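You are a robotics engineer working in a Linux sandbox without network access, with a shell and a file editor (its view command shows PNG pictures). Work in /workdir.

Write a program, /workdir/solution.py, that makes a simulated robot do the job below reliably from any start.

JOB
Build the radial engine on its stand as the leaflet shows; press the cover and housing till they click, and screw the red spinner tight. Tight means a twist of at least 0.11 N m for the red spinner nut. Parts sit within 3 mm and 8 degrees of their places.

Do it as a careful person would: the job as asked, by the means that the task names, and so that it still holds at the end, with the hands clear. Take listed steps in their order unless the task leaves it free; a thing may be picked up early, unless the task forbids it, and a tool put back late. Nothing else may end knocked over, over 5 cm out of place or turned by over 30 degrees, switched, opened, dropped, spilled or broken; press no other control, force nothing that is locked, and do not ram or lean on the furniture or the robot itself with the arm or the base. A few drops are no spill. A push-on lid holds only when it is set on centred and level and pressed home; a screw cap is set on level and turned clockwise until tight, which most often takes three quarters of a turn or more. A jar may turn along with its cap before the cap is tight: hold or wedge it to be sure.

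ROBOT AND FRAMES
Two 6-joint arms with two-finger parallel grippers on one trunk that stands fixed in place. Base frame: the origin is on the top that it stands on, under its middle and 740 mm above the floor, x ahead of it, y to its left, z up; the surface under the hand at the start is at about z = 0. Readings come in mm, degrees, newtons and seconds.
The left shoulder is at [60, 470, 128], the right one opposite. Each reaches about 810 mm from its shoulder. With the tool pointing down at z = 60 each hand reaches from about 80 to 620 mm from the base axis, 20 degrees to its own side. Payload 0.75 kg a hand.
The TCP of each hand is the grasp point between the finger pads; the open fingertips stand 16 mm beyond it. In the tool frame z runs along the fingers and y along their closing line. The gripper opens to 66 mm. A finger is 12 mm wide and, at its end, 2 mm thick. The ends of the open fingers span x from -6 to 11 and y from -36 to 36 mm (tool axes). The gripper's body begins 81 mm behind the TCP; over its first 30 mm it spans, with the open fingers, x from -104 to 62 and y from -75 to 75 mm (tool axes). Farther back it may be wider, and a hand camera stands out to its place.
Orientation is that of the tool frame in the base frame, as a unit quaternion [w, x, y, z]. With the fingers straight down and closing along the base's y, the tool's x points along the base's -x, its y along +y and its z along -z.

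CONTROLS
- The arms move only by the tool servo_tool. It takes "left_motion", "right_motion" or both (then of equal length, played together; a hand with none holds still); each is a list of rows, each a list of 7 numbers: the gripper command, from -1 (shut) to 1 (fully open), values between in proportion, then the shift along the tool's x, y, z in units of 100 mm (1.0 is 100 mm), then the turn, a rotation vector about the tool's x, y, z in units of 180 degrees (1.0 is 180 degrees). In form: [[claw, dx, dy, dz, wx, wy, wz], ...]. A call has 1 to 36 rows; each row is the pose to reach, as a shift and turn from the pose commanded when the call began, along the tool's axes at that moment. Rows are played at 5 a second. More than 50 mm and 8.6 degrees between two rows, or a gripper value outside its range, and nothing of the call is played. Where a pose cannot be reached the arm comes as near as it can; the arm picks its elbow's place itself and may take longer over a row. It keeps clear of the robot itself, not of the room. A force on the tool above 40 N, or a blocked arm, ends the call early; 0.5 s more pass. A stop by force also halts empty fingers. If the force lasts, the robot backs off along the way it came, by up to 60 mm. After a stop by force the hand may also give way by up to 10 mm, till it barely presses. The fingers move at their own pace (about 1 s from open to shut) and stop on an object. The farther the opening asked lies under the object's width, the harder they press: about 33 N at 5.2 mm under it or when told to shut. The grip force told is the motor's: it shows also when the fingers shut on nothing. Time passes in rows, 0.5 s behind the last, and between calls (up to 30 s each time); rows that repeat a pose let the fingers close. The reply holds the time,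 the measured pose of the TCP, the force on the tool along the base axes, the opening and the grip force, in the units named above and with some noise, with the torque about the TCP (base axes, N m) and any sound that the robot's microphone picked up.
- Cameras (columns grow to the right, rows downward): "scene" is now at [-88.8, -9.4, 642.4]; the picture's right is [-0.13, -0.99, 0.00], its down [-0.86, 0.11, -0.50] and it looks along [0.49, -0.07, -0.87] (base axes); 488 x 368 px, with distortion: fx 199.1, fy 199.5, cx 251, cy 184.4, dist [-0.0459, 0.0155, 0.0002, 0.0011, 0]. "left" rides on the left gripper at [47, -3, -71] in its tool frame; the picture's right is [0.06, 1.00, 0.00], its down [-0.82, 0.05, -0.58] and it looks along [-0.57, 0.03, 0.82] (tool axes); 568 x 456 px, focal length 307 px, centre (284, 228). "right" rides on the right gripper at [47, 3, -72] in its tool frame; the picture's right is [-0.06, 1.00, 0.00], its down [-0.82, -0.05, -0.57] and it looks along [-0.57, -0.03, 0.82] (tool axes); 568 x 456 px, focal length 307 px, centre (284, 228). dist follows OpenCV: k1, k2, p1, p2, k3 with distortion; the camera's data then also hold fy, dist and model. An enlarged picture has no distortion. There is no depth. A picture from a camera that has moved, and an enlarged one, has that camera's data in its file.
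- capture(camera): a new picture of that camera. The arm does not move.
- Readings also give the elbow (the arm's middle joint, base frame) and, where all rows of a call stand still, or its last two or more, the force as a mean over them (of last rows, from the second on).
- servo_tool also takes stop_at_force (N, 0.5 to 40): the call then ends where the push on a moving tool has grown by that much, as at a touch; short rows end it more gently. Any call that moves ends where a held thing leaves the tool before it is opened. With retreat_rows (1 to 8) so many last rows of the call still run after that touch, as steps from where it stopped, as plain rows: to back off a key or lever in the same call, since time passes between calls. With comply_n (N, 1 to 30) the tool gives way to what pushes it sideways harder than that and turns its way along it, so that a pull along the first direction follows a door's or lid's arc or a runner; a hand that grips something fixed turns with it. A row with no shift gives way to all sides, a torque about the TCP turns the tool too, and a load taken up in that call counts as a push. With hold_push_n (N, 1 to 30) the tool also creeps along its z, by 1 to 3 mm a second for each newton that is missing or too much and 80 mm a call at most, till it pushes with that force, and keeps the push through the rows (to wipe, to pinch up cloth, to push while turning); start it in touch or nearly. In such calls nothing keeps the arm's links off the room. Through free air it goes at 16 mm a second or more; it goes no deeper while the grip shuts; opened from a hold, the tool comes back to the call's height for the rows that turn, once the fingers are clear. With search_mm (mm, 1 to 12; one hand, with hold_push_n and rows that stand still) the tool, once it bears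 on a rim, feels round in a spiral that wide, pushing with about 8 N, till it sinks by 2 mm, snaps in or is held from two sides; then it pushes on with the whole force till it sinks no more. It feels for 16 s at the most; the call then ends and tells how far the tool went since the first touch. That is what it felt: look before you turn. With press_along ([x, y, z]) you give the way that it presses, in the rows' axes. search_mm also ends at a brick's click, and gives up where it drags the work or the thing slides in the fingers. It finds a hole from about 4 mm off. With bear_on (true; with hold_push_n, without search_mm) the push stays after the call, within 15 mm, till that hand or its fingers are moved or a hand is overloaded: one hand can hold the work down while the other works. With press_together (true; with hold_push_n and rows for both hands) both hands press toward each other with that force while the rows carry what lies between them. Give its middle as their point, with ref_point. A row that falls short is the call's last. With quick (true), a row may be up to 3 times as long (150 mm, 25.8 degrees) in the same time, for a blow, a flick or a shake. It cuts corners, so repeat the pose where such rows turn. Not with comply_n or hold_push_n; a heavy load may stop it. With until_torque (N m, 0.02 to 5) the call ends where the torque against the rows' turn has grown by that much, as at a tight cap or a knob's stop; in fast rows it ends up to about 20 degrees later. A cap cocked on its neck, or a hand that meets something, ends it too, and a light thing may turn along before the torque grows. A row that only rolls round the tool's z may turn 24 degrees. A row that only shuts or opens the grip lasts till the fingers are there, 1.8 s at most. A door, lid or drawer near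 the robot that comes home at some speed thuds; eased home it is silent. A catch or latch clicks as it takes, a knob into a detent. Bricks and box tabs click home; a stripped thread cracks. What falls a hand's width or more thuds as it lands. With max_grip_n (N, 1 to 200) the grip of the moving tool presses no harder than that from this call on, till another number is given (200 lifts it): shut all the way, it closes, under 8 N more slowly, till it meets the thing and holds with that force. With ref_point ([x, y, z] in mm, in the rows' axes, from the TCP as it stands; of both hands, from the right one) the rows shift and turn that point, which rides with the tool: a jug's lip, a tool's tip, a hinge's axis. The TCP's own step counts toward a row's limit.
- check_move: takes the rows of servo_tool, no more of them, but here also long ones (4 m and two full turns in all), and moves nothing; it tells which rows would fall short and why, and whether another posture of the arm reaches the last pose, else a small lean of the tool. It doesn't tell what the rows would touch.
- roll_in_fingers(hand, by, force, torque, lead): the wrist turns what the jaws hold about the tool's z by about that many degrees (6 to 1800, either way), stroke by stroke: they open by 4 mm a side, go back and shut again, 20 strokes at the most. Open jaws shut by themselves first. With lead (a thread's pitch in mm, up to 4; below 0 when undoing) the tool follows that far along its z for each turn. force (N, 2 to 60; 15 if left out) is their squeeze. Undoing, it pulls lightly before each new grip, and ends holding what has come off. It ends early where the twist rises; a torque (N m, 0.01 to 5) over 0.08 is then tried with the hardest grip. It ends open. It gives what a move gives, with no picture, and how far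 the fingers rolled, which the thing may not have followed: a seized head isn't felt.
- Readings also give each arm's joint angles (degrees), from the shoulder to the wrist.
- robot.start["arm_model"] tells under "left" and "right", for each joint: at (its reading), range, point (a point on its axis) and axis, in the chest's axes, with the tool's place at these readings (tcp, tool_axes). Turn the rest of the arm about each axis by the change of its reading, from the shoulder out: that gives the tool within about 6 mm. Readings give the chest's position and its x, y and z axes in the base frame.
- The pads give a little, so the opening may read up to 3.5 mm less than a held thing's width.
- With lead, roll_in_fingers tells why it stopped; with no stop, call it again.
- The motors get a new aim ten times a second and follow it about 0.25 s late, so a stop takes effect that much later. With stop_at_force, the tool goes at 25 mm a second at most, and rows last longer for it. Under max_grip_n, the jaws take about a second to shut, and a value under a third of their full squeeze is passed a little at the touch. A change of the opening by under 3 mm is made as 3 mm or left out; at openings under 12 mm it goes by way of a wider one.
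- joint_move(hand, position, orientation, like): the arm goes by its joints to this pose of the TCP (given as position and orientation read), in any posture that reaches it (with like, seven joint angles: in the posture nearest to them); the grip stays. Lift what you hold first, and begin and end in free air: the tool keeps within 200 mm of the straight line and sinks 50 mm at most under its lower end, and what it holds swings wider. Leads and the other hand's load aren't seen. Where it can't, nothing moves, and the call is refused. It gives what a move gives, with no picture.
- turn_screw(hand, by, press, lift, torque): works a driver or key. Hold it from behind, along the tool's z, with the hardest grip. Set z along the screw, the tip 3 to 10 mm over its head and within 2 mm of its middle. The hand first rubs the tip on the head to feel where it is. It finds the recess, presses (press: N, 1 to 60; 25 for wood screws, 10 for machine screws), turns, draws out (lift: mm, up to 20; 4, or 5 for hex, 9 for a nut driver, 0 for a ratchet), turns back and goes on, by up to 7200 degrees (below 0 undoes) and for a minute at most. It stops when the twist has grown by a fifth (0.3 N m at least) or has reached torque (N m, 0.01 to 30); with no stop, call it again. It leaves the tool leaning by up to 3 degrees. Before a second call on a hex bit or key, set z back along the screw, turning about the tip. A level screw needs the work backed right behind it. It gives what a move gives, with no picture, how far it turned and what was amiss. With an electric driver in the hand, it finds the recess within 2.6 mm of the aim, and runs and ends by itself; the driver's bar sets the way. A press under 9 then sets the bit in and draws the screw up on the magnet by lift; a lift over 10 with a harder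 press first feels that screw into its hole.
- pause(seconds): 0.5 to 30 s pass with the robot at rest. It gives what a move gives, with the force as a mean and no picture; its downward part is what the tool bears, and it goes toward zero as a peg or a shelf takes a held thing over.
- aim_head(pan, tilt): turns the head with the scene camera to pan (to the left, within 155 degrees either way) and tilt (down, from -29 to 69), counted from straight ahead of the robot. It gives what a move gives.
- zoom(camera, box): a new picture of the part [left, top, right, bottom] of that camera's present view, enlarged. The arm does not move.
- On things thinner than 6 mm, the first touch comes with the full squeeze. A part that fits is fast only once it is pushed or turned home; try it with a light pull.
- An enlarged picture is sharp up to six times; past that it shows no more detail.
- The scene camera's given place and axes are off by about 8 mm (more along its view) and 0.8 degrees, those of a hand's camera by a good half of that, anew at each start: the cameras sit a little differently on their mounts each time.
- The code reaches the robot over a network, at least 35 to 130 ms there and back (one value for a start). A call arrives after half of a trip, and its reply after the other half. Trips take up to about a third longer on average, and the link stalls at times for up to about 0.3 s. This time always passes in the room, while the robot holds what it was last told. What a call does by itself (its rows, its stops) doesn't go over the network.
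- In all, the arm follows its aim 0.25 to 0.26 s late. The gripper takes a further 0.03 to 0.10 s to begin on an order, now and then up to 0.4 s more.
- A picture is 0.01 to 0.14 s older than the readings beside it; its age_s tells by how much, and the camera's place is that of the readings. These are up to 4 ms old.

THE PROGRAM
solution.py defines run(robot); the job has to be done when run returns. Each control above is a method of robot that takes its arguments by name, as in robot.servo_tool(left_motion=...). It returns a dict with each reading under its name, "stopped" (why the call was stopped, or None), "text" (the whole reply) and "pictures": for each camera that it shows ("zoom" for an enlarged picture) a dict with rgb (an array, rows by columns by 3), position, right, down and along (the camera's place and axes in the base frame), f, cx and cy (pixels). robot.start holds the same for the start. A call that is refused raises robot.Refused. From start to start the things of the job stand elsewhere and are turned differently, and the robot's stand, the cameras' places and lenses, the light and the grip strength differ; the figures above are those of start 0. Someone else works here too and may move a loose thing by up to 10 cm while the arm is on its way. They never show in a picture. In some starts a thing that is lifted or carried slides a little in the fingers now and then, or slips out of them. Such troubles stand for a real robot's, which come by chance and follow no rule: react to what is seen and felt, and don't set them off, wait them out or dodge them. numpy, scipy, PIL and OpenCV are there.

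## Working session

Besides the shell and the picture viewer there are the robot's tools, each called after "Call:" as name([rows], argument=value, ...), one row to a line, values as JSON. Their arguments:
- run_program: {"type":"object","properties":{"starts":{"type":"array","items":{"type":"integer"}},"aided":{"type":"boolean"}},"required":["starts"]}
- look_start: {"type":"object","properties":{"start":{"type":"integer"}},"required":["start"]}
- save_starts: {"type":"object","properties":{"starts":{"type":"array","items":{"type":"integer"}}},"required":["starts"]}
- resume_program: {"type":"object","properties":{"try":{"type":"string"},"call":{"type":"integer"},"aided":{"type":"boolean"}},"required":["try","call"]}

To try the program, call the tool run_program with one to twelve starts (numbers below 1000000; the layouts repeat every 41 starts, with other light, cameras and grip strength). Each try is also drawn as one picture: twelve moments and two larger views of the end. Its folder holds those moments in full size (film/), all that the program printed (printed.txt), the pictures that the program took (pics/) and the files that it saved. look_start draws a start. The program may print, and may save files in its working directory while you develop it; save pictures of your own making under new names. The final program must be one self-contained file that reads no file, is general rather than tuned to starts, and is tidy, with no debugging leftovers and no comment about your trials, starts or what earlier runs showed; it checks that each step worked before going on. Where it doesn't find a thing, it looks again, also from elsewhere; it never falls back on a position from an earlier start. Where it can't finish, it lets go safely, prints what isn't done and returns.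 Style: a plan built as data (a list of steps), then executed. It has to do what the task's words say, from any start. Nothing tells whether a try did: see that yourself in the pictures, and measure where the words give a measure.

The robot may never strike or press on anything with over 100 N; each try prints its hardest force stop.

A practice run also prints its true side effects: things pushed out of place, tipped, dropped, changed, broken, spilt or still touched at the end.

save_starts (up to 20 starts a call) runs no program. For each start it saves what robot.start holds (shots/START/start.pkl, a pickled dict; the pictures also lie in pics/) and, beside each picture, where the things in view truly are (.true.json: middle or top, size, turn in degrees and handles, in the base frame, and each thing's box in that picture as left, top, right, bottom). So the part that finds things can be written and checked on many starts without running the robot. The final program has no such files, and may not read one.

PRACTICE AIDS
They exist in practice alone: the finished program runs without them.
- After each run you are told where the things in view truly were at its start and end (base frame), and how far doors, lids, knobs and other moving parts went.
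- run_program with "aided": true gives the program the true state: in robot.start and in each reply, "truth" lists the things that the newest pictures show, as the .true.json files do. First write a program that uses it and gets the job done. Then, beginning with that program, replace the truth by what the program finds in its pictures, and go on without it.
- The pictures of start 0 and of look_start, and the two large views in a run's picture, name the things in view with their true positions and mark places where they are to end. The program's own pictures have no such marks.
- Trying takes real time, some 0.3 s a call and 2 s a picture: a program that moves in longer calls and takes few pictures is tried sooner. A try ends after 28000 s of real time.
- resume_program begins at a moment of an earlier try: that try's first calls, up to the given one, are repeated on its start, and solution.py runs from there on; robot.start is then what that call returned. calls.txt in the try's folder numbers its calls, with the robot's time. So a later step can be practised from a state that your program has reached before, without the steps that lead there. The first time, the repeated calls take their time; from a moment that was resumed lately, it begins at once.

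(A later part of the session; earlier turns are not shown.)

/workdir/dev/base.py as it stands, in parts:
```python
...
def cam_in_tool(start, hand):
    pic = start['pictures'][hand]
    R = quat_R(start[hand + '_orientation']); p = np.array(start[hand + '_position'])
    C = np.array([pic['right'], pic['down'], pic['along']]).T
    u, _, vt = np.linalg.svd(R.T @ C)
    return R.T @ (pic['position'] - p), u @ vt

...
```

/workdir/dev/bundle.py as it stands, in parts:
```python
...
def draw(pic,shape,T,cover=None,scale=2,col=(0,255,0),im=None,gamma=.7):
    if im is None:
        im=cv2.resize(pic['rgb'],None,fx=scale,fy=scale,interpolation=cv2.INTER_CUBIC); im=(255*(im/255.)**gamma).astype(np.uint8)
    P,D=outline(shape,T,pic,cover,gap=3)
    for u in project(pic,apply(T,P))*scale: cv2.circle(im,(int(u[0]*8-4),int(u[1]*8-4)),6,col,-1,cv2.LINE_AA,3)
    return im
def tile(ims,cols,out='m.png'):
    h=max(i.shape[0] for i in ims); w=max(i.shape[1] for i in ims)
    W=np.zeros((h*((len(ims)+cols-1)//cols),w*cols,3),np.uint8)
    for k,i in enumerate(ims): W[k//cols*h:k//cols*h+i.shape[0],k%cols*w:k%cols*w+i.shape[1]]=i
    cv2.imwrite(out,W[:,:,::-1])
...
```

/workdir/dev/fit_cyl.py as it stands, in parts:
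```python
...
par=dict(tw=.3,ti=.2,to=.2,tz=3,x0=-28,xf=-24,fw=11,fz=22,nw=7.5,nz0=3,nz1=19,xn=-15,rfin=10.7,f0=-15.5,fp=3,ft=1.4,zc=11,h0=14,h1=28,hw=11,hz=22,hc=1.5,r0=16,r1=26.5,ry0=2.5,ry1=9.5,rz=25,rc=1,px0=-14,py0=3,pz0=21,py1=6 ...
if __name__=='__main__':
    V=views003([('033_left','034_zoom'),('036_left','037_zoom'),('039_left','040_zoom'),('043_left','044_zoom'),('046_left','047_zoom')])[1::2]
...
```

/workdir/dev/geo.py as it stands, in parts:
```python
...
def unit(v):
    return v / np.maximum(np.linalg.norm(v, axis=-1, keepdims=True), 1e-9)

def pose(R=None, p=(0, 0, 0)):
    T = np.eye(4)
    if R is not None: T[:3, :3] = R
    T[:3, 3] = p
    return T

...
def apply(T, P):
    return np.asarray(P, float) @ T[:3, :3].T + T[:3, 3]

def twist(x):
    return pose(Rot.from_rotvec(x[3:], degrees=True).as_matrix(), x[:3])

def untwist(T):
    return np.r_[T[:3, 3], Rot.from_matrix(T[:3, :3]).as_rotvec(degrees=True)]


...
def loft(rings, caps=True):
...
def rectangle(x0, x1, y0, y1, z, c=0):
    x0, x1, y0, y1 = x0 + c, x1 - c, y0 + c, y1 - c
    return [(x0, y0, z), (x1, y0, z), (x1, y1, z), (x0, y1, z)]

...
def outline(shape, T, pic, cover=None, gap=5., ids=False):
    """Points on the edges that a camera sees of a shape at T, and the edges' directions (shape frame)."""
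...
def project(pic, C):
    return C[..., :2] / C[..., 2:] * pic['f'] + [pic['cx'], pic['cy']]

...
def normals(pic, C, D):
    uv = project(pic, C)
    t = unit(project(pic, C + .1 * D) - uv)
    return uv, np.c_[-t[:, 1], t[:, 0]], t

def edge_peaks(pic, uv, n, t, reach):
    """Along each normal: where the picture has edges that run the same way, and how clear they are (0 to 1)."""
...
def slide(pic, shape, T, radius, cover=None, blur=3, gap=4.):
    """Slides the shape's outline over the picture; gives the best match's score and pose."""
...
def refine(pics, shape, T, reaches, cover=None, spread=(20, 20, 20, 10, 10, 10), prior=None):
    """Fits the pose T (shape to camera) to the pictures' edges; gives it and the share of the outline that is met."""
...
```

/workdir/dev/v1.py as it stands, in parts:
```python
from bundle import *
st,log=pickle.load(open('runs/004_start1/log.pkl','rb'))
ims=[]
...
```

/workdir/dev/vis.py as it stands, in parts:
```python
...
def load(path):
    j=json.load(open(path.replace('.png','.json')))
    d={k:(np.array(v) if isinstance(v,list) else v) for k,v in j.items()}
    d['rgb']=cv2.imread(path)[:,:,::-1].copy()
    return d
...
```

View /workdir/m.png

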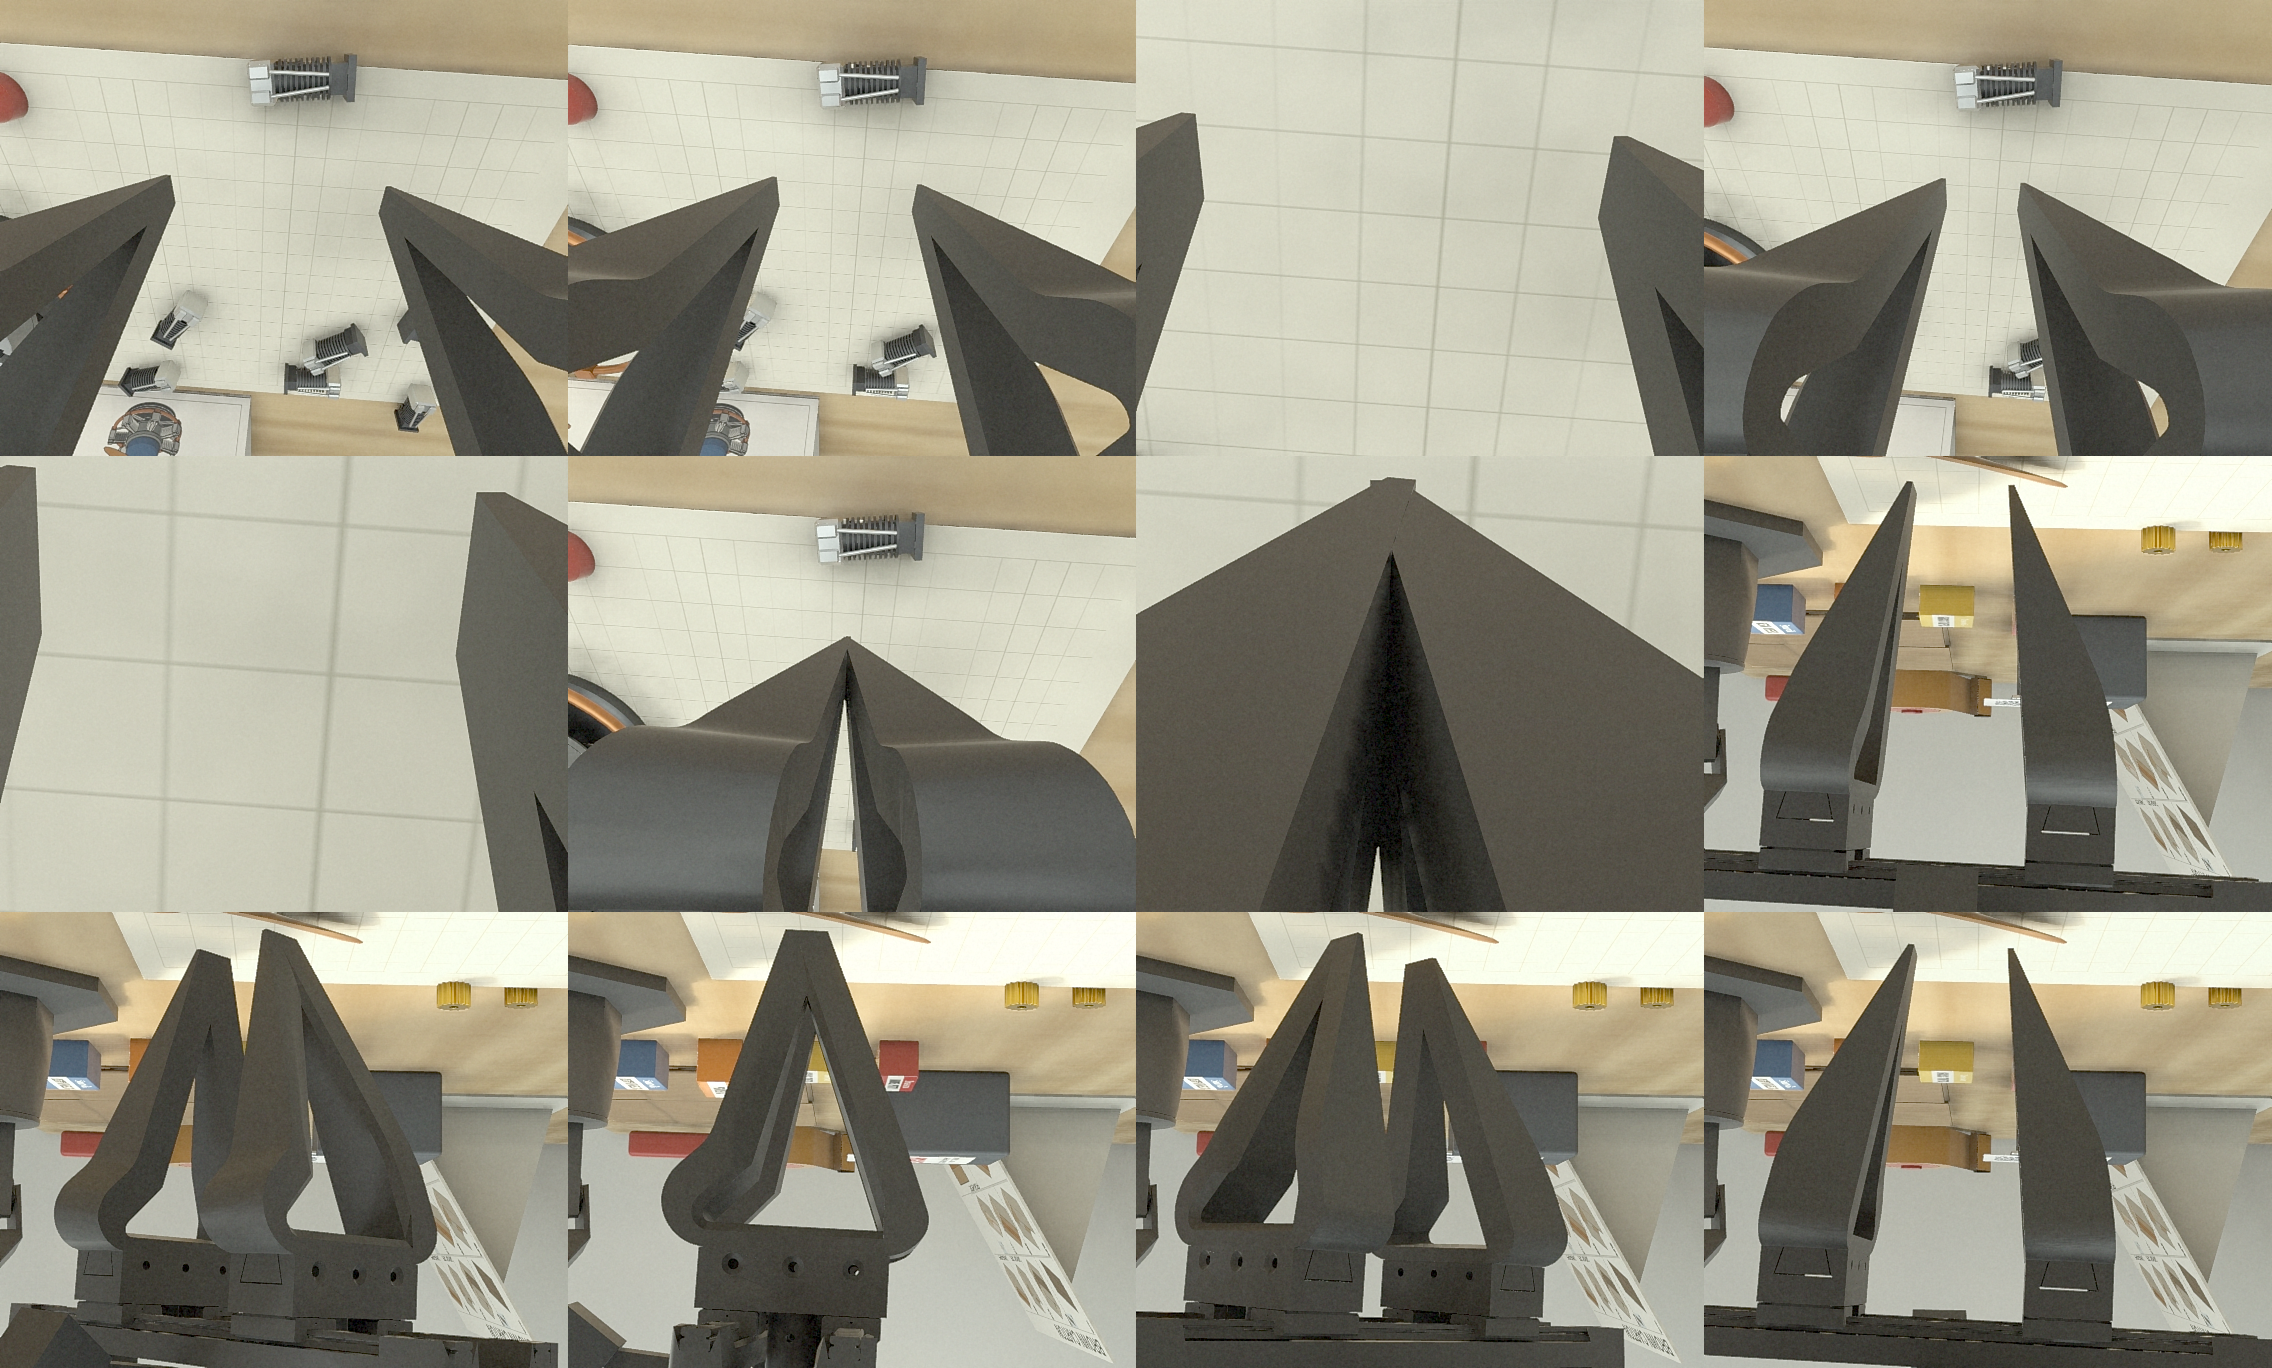

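```bash
cd /workdir && cat > dev/fit_fing.py <<'EOF'
from bundle import *
from base import cam_in_tool
np.set_printoptions(precision=2,suppress=True,linewidth=200)
def fingers(w,xa,xb,y0,t,XA,XB,Y0,TT):
    one=lambda s:loft([rectangle(a,b,*sorted((s*(w/2+y),s*(w/2+y+d))),z) for a,b,y,d,z in ((XA,XB,Y0,TT,-24),(xa,xb,y0,t,16))])
    return one(1)+one(-1)
FP=dict(xa=-5.3,xb=5.3,y0=-.7,t=1.5,XA=-16,XB=18,Y0=0,TT=16)
if __name__=='__main__':
    V=[];M={}
    for run in ('runs/004_start0','runs/004_start1'):
        st,log=pickle.load(open(run+'/log.pkl','rb'))
        for tag,r in log:
            if str(tag).startswith('fing'):
                _,h,w=tag.split(); w=float(w)
                if w<5: continue
                g=run[-1]+h; p,R=cam_in_tool(st,h); M[g]=inv(pose(R,p))
                V.append((list(r['pictures'].values())[0],w,g))
    par=dict(FP)
    for g in M:
        pic,w,_=[v for v in V if v[2]==g][1]
        T=slide(pic,fingers(w,**par),M[g],40)[1]
        M[g],q=refine([pic],fingers(w,**par),T,[12,8,8,5,5],spread=(9,9,9,.5,.5,.5)); print(g,q,untwist(inv(M[g])))
    G=list(M); free=list(par); x=np.r_[[par[k] for k in free],np.zeros(6*len(G))]; x0=x.copy()
    for R in (14,10,8,6,4,3,2,2):
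        obs=[]
        for pic,w,g in V:
            sh=fingers(w,*x[:8]); T=M[g]@twist(x[8:].reshape(-1,6)[G.index(g)])
            k,t=outline(sh,T,pic,None,gap=3,ids=True); a,b=sh.edges[k,0],sh.edges[k,1]; P=a+(b-a)*t[:,None]
            ok=P[:,2]>-20; k,t,P,a,b=k[ok],t[ok],P[ok],a[ok],b[ok]
            r=max(1.5,R*(pic['f']/400)**.7)
            uv,n,tt=normals(pic,apply(T,P),unit(b-a)@T[:3,:3].T)
            wh,sc=edge_peaks(pic,uv,n,tt,int(r+.99)); j=(sc*np.exp(-.5*(wh/r*1.3)**2)).argmax(1); ar=np.arange(len(j)); ok=sc[ar,j]>.4
            obs.append((pic,w,g,k[ok],t[ok],(uv+n*wh[ar,j][:,None])[ok],n[ok]))
        def f(x):
            res=[]
            for pic,w,g,k,t,tg,n in obs:
                e=fingers(w,*x[:8]).edges; P=e[k,0]+(e[k,1]-e[k,0])*t[:,None]
                res.append(((project(pic,apply(M[g]@twist(x[8:].reshape(-1,6)[G.index(g)]),P))-tg)*n).sum(1))
            r=np.concatenate(res); c=max(.4,R/4); r=np.sign(r)*c*np.sqrt(np.log1p((r/c)**2))
            return np.r_[r,(x[8:].reshape(-1,6)*[.1,.1,.1,2,2,2]).ravel(),.1*(x[:8]-x0[:8]),10*(x[0]+x[1])]
        o=least_squares(f,x,max_nfev=10,x_scale='jac'); x=o.x
    print(np.sqrt((o.fun**2).mean()),dict(zip(free,x[:8].round(2))),np.sqrt(np.diag(np.linalg.pinv(o.jac.T@o.jac)))[:14])
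    for g in G: print(g,untwist(inv(M[g]@twist(x[8:].reshape(-1,6)[G.index(g)]))))
    tile([draw(pic,fingers(w,*x[:8]),M[g]@twist(x[8:].reshape(-1,6)[G.index(g)]),scale=1) for pic,w,g in (V[10],V[12],V[14])],3)
EOF
PYTHONPATH=dev OMP_NUM_THREADS=1 python dev/fit_fing.py
```

```text
Traceback (most recent call last):
  File "/workdir/dev/fit_fing.py", line 1, in <module>
    from bundle import *
  File "/workdir/dev/bundle.py", line 2, in <module>
    from gridcal import *
  File "/workdir/dev/gridcal.py", line 2, in <module>
    from vis import *
  File "/workdir/dev/vis.py", line 1, in <module>
    import numpy as np, cv2, json, glob
ModuleNotFoundError: No module named 'cv2'
```

View /workdir/m.png

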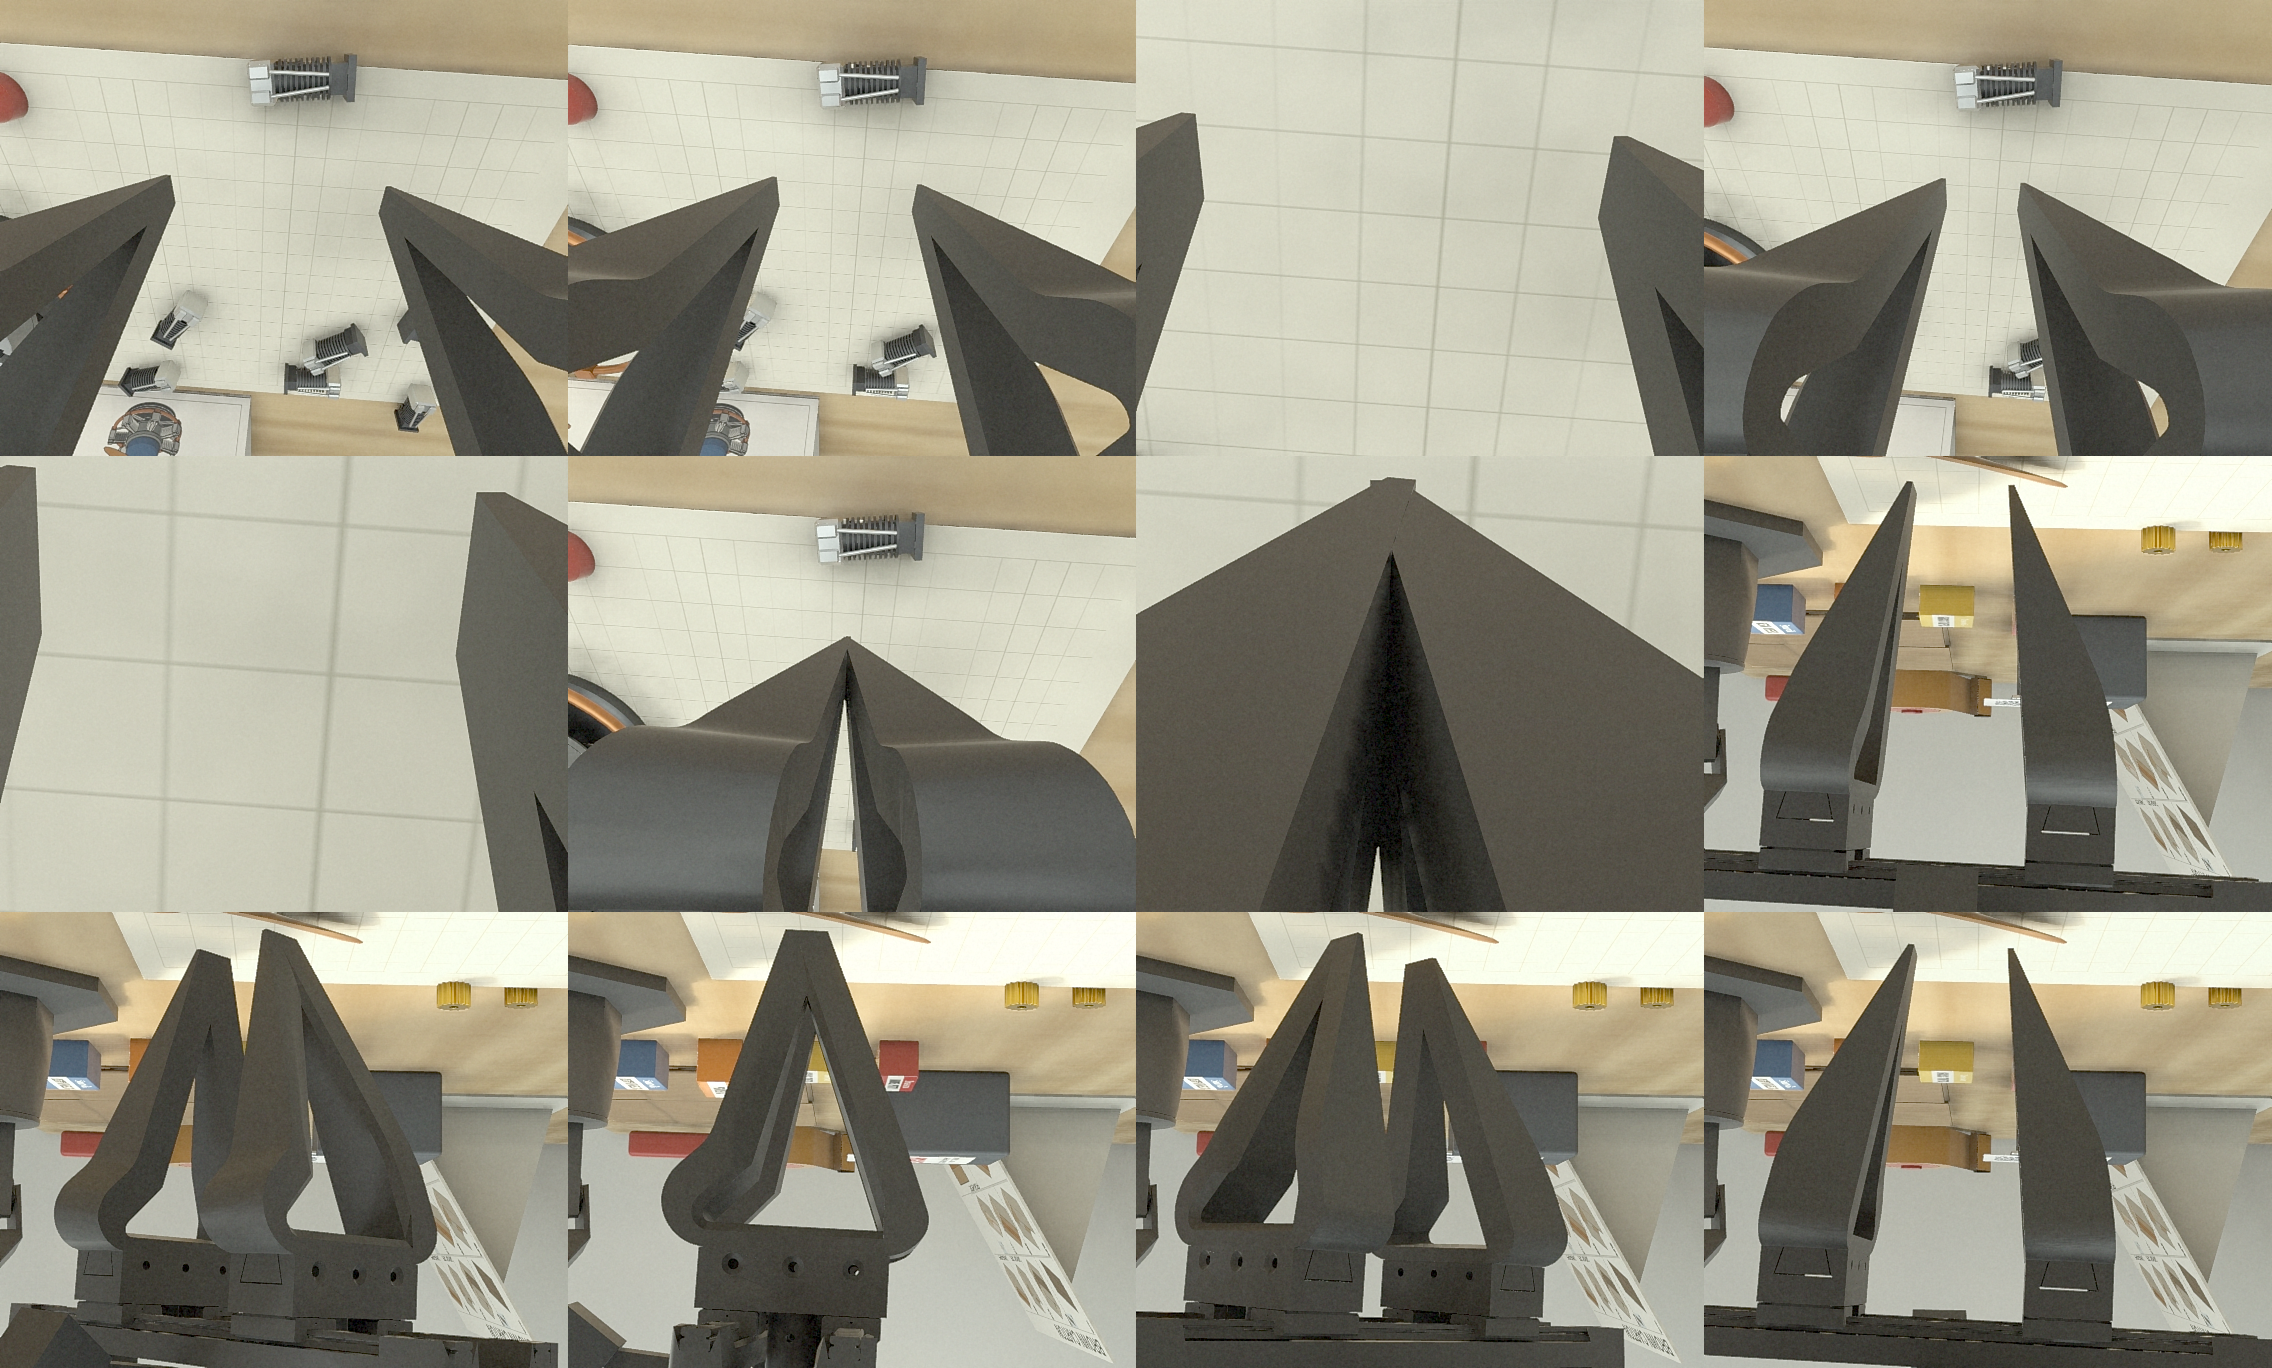

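```bash
cd /workdir && rm -f m.png && OMP_NUM_THREADS=1 python dev/fit_fing.py
```

```text
0left 0.17929302669931943 [ 47.5   -2.6  -71.79 -25.51 -25.51  85.52]
0right 0.1543698905173859 [ 48.6    2.85 -70.77 -28.74 -28.34  89.79]
1left 0.1799074838189298 [ 48.26  -3.47 -70.   -29.38 -24.25  82.87]
1right 0.19985860895935895 [ 48.09   3.26 -69.93 -28.13 -32.04  90.36]
0.4090644939773184 {'xa': np.float64(-4.99), 'xb': np.float64(4.99), 'y0': np.float64(-0.14), 't': np.float64(1.62), 'XA': np.float64(-19.28), 'XB': np.float64(12.85), 'Y0': np.float64(3.97), 'TT': np.float64(15.63)} [0.05 0.05 0.01 0.03 0.23 0.18 0.04 0.1  0.08 0.01 0.08 0.04 0.22 0.03]
0left [ 55.54  -6.05 -76.7  -28.26 -26.45  83.64]
0right [ 48.29   5.71 -78.72 -26.58 -28.48  89.98]
1left [ 47.31  -1.03 -68.71 -28.2  -26.67  83.8 ]
1right [ 45.1   -0.29 -76.78 -27.22 -28.8   90.28]
```

View /workdir/m.png

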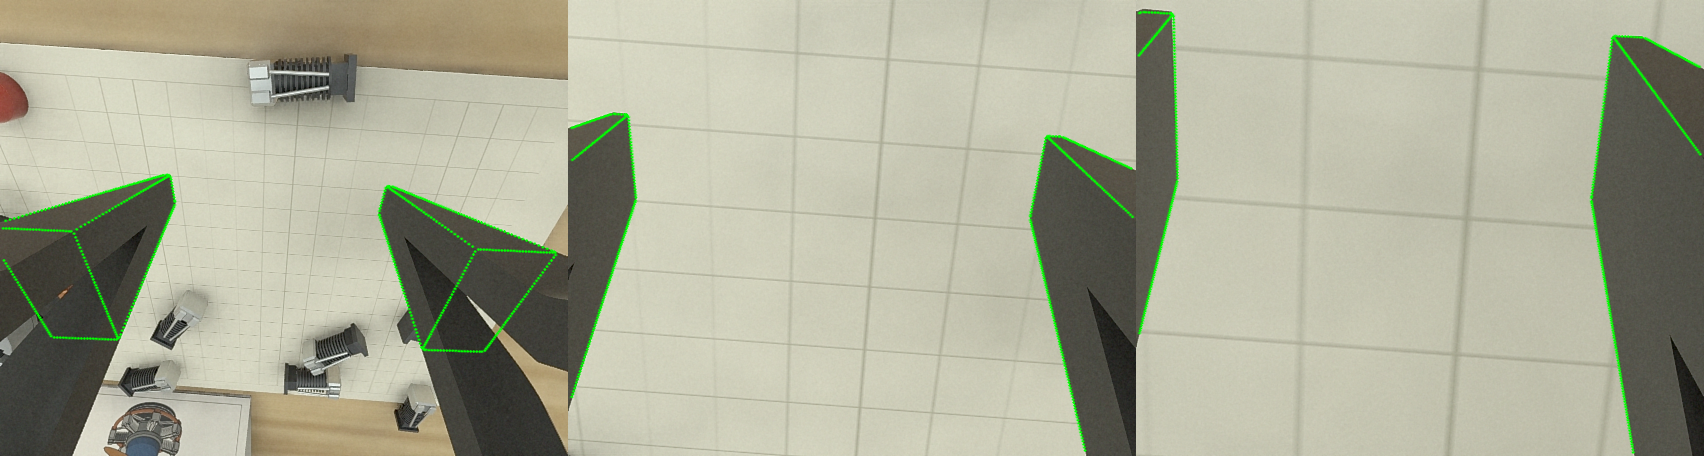

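```bash
cd /workdir && rm -f m.png && cat > dev/v1.py <<'EOF'
from bundle import *
st,log=pickle.load(open('runs/005_start10/log.pkl','rb'))
ims=[]
for i,(tag,r) in enumerate(log):
    if tag[3]=='zoom':
        p=r['pictures']['zoom']; print(i,tag[:3],round(p['f']))
        ims.append(cv2.resize((255*(p['rgb']/255.)**.7).astype(np.uint8),None,fx=.62,fy=.62,interpolation=cv2.INTER_AREA))
tile(ims,5)
EOF
python dev/v1.py; cat runs/005_start10/printed.txt | cut -c1-250
```

```text
1 ('crankcase cover', [445.0, -190.0, 18.0], -90.0) 873
3 ('crankcase cover', [445.0, -190.0, 18.0], -90.0) 873
5 ('crankcase cover', [445.0, -190.0, 18.0], -90.0) 873
7 ('crankcase cover', [445.0, -190.0, 18.0], -90.0) 873
9 ('crankcase cover', [445.0, -190.0, 18.0], -90.0) 873
11 ('blue gear housing', [340.0, -239.0, 37.0], 86.0) 873
13 ('blue gear housing', [340.0, -239.0, 37.0], 86.0) 873
15 ('blue gear housing', [340.0, -239.0, 37.0], 86.0) 873
17 ('blue gear housing', [340.0, -239.0, 37.0], 86.0) 873
19 ('blue gear housing', [340.0, -239.0, 37.0], 86.0) 873
21 ('planet gear', [527.0, -262.0, 9.0], -157.0) 1746
23 ('planet gear', [527.0, -262.0, 9.0], -157.0) 1746
25 ('planet gear', [527.0, -262.0, 9.0], -157.0) 1746
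27 ('planet gear', [527.0, -262.0, 9.0], -157.0) 1746
29 ('planet gear', [527.0, -262.0, 9.0], -157.0) 1746
31 ('wooden propeller', [227.0, -374.0, 12.0], -107.0) 624
33 ('wooden propeller', [227.0, -374.0, 12.0], -107.0) 624
{'name': 'crankcase cover', 'centre': [445.0, -190.0, 18.0], 'size': [90.0, 90.0, 25.0], 'yaw': -90.0, 'tilt': 0, 'foot_top_z': [5.0, 30.0]}
{'name': 'blue gear housing', 'centre': [340.0, -239.0, 37.0], 'size': [79.0, 79.0, 63.0], 'yaw': 86.0, 'tilt': 0, 'foot_top_z': [5.0, 68.0]}
{'name': 'planet gear', 'centre': [527.0, -262.0, 9.0], 'size': [19.0, 18.0, 13.0], 'yaw': -157.0, 'tilt': 21, 'foot_top_z': [-1.0, 20.0]}
{'name': 'red spinner nut', 'centre': [225.0, 383.0, 21.0], 'size': [28.0, 28.0, 31.0], 'yaw': 86.0, 'tilt': 0, 'foot_top_z': [5.0, 36.0]}
no reach right [214.87964785 370.31428966  72.87954584] None
no reach right [201.7633934  354.6829463   61.16267713] None
no reach right [187.28495463 396.29980362  57.8174772 ] None
no reach right [239.0545232  345.55965009  57.8174772 ] None
no reach right [165.42953457 311.38193951  67.99055209] None
{'name': 'wooden propeller', 'centre': [227.0, -374.0, 12.0], 'size': [228.0, 26.0, 14.0], 'yaw': -107.0, 'tilt': 0, 'foot_top_z': [5.0, 19.0]}
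refused it found no way there; nothing moved
refused it found no way there; nothing moved
refused it found no way there; nothing moved
```

View /workdir/m.png

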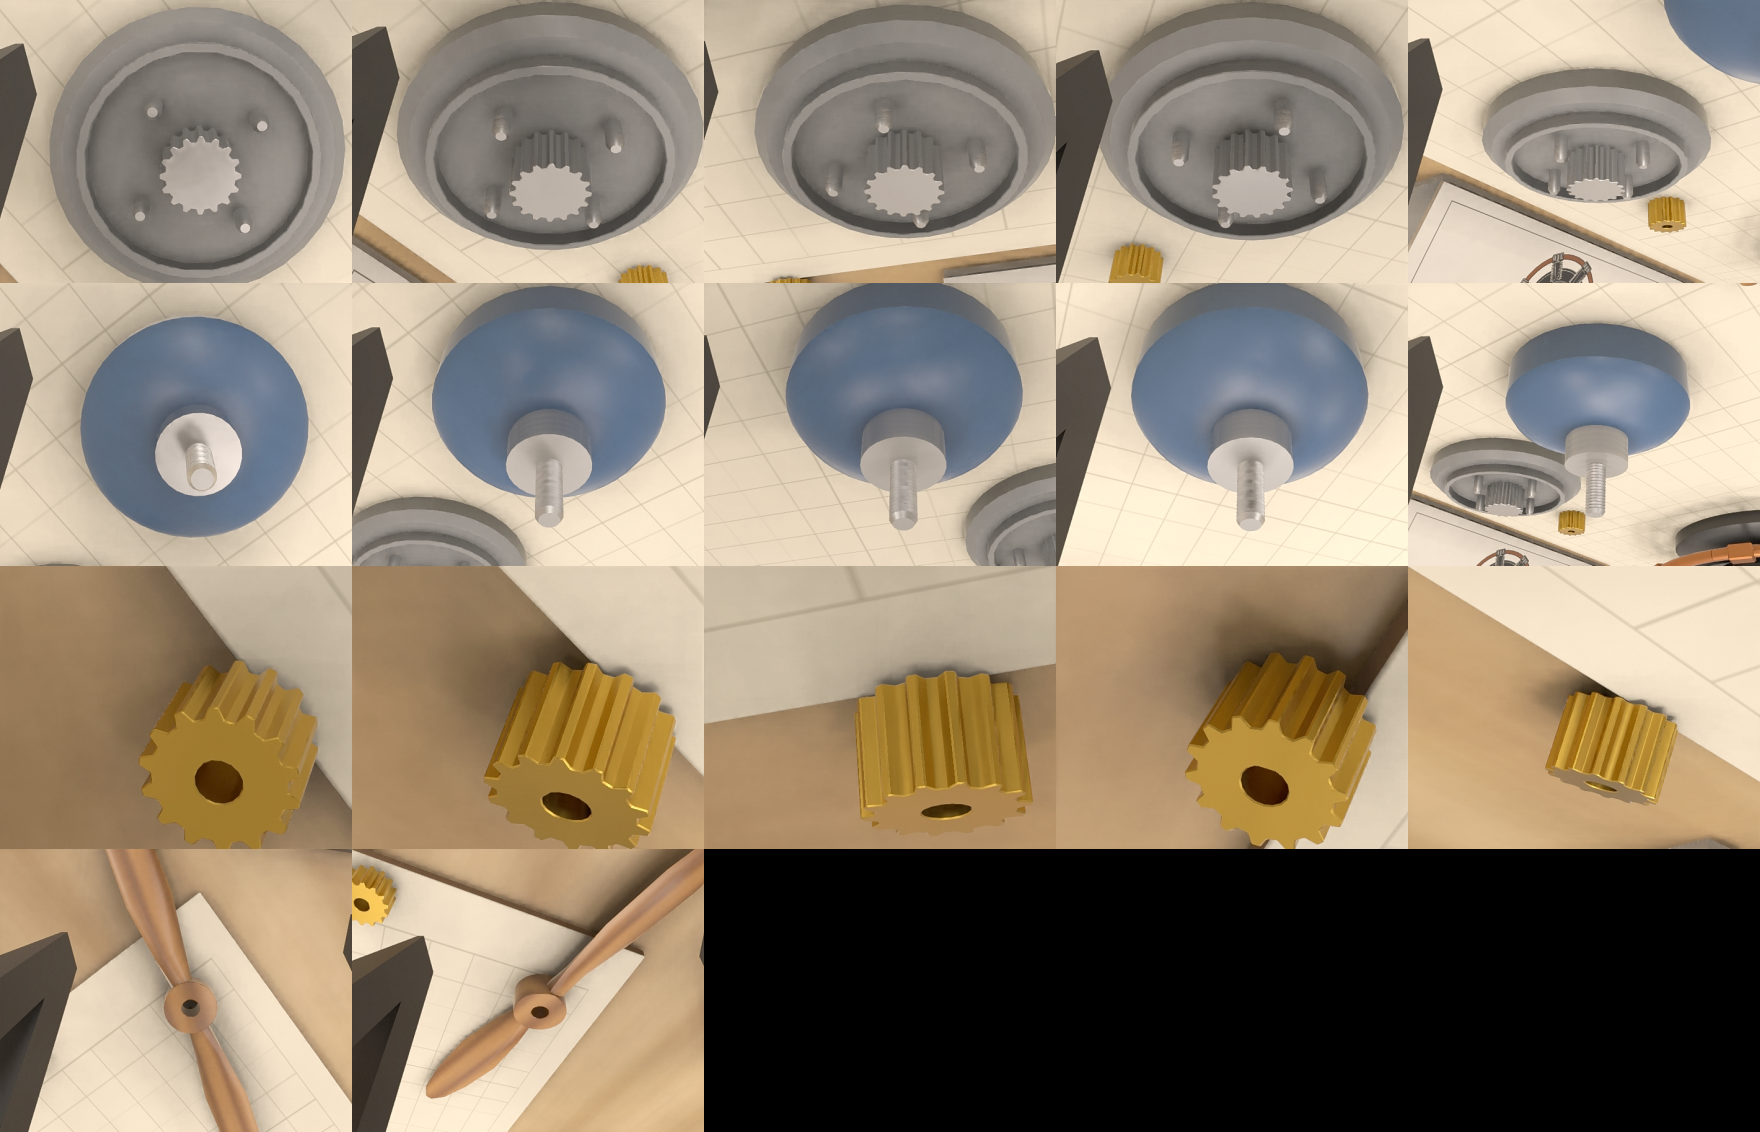

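```bash
cd /workdir && rm -f m.png && cat > dev/v1.py <<'EOF'
from bundle import *
st,log=pickle.load(open('runs/004_start1/log.pkl','rb'))
p=[r for t,r in log if t=='other'][0]['pictures']['left']
print({k:v for k,v in p.items() if k!='rgb'}); print(st['arm_model']['left']); print(st['right_orientation'], list(st))
T=[r['pictures']['zoom'] for t,r in log if t=='tile']
g=lambda p:(255*(p/255.)**.6).astype(np.uint8)
tile([g(p['rgb'][::-1,::-1]),cv2.resize(g(st['pictures']['scene']['rgb'][:200,100:400]),None,fx=1.9,fy=1.9,interpolation=cv2.INTER_CUBIC)]+[t['rgb'] for t in T[:1]+T[3:]+T[1:3]],4)
EOF
python dev/v1.py
```

```text
{'position': array([258.3, 195.8, 152.7]), 'right': array([ 1.    , -0.0069, -0.0076]), 'down': array([ 0.0062, -0.1889,  0.982 ]), 'along': array([-0.0082, -0.982 , -0.1889]), 'f': 307.4, 'cx': 284.0, 'cy': 228.0, 'age_s': 0.111}
{'at': [18.7, 6.01, 0.0, 81.02, 0.19, 94.19, 18.54], 'range': [[-175.0, 175.0], [-104.0, 70.0], [0.0, 0.0], [2.0, 178.0], [-175.0, 175.0], [-105.0, 126.0], [-175.0, 175.0]], 'point': [[60.0, 470.0, -48.0], [60.0, 470.0, 0.0], [60.0, 470.0, 0.0], [145.8, 440.9, 292.2], [335.0, 376.9, 302.5], [429.6, 344.9, 307.7], [427.4, 345.3, 203.0]], 'axis': [[0.0, 0.0, -1.0], [0.3206, 0.9472, 0.0], [0.0, 0.0, 0.0], [0.3206, 0.9472, 0.0], [-0.9459, 0.3202, -0.0519], [0.3208, 0.9471, -0.0033], [0.0211, -0.0037, 0.9998]], 'slides': [False, False, False, False, False, False, False], 'tcp': [425.5, 345.6, 108.0], 'tool_axes': [[-0.9998, 0.0022, 0.0203], [0.0023, 1.0, 0.0036], [-0.0203, 0.0037, -0.9998]]}
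[-0.005, -0.004, 1.0, -0.009] ['stopped', 'text', 't', 'left_position', 'left_orientation', 'left_contact_force', 'left_moment', 'left_grip_width', 'left_grip_force', 'left_joint angles', 'left_elbow', 'right_position', 'right_orientation', 'right_contact_force', 'right_moment', 'right_grip_width', 'right_grip_force', 'right_joint angles', 'right_elbow', 'chest position', 'chest axes', 'head pan, tilt', 'truth', 'pictures', 'arm_model']
```

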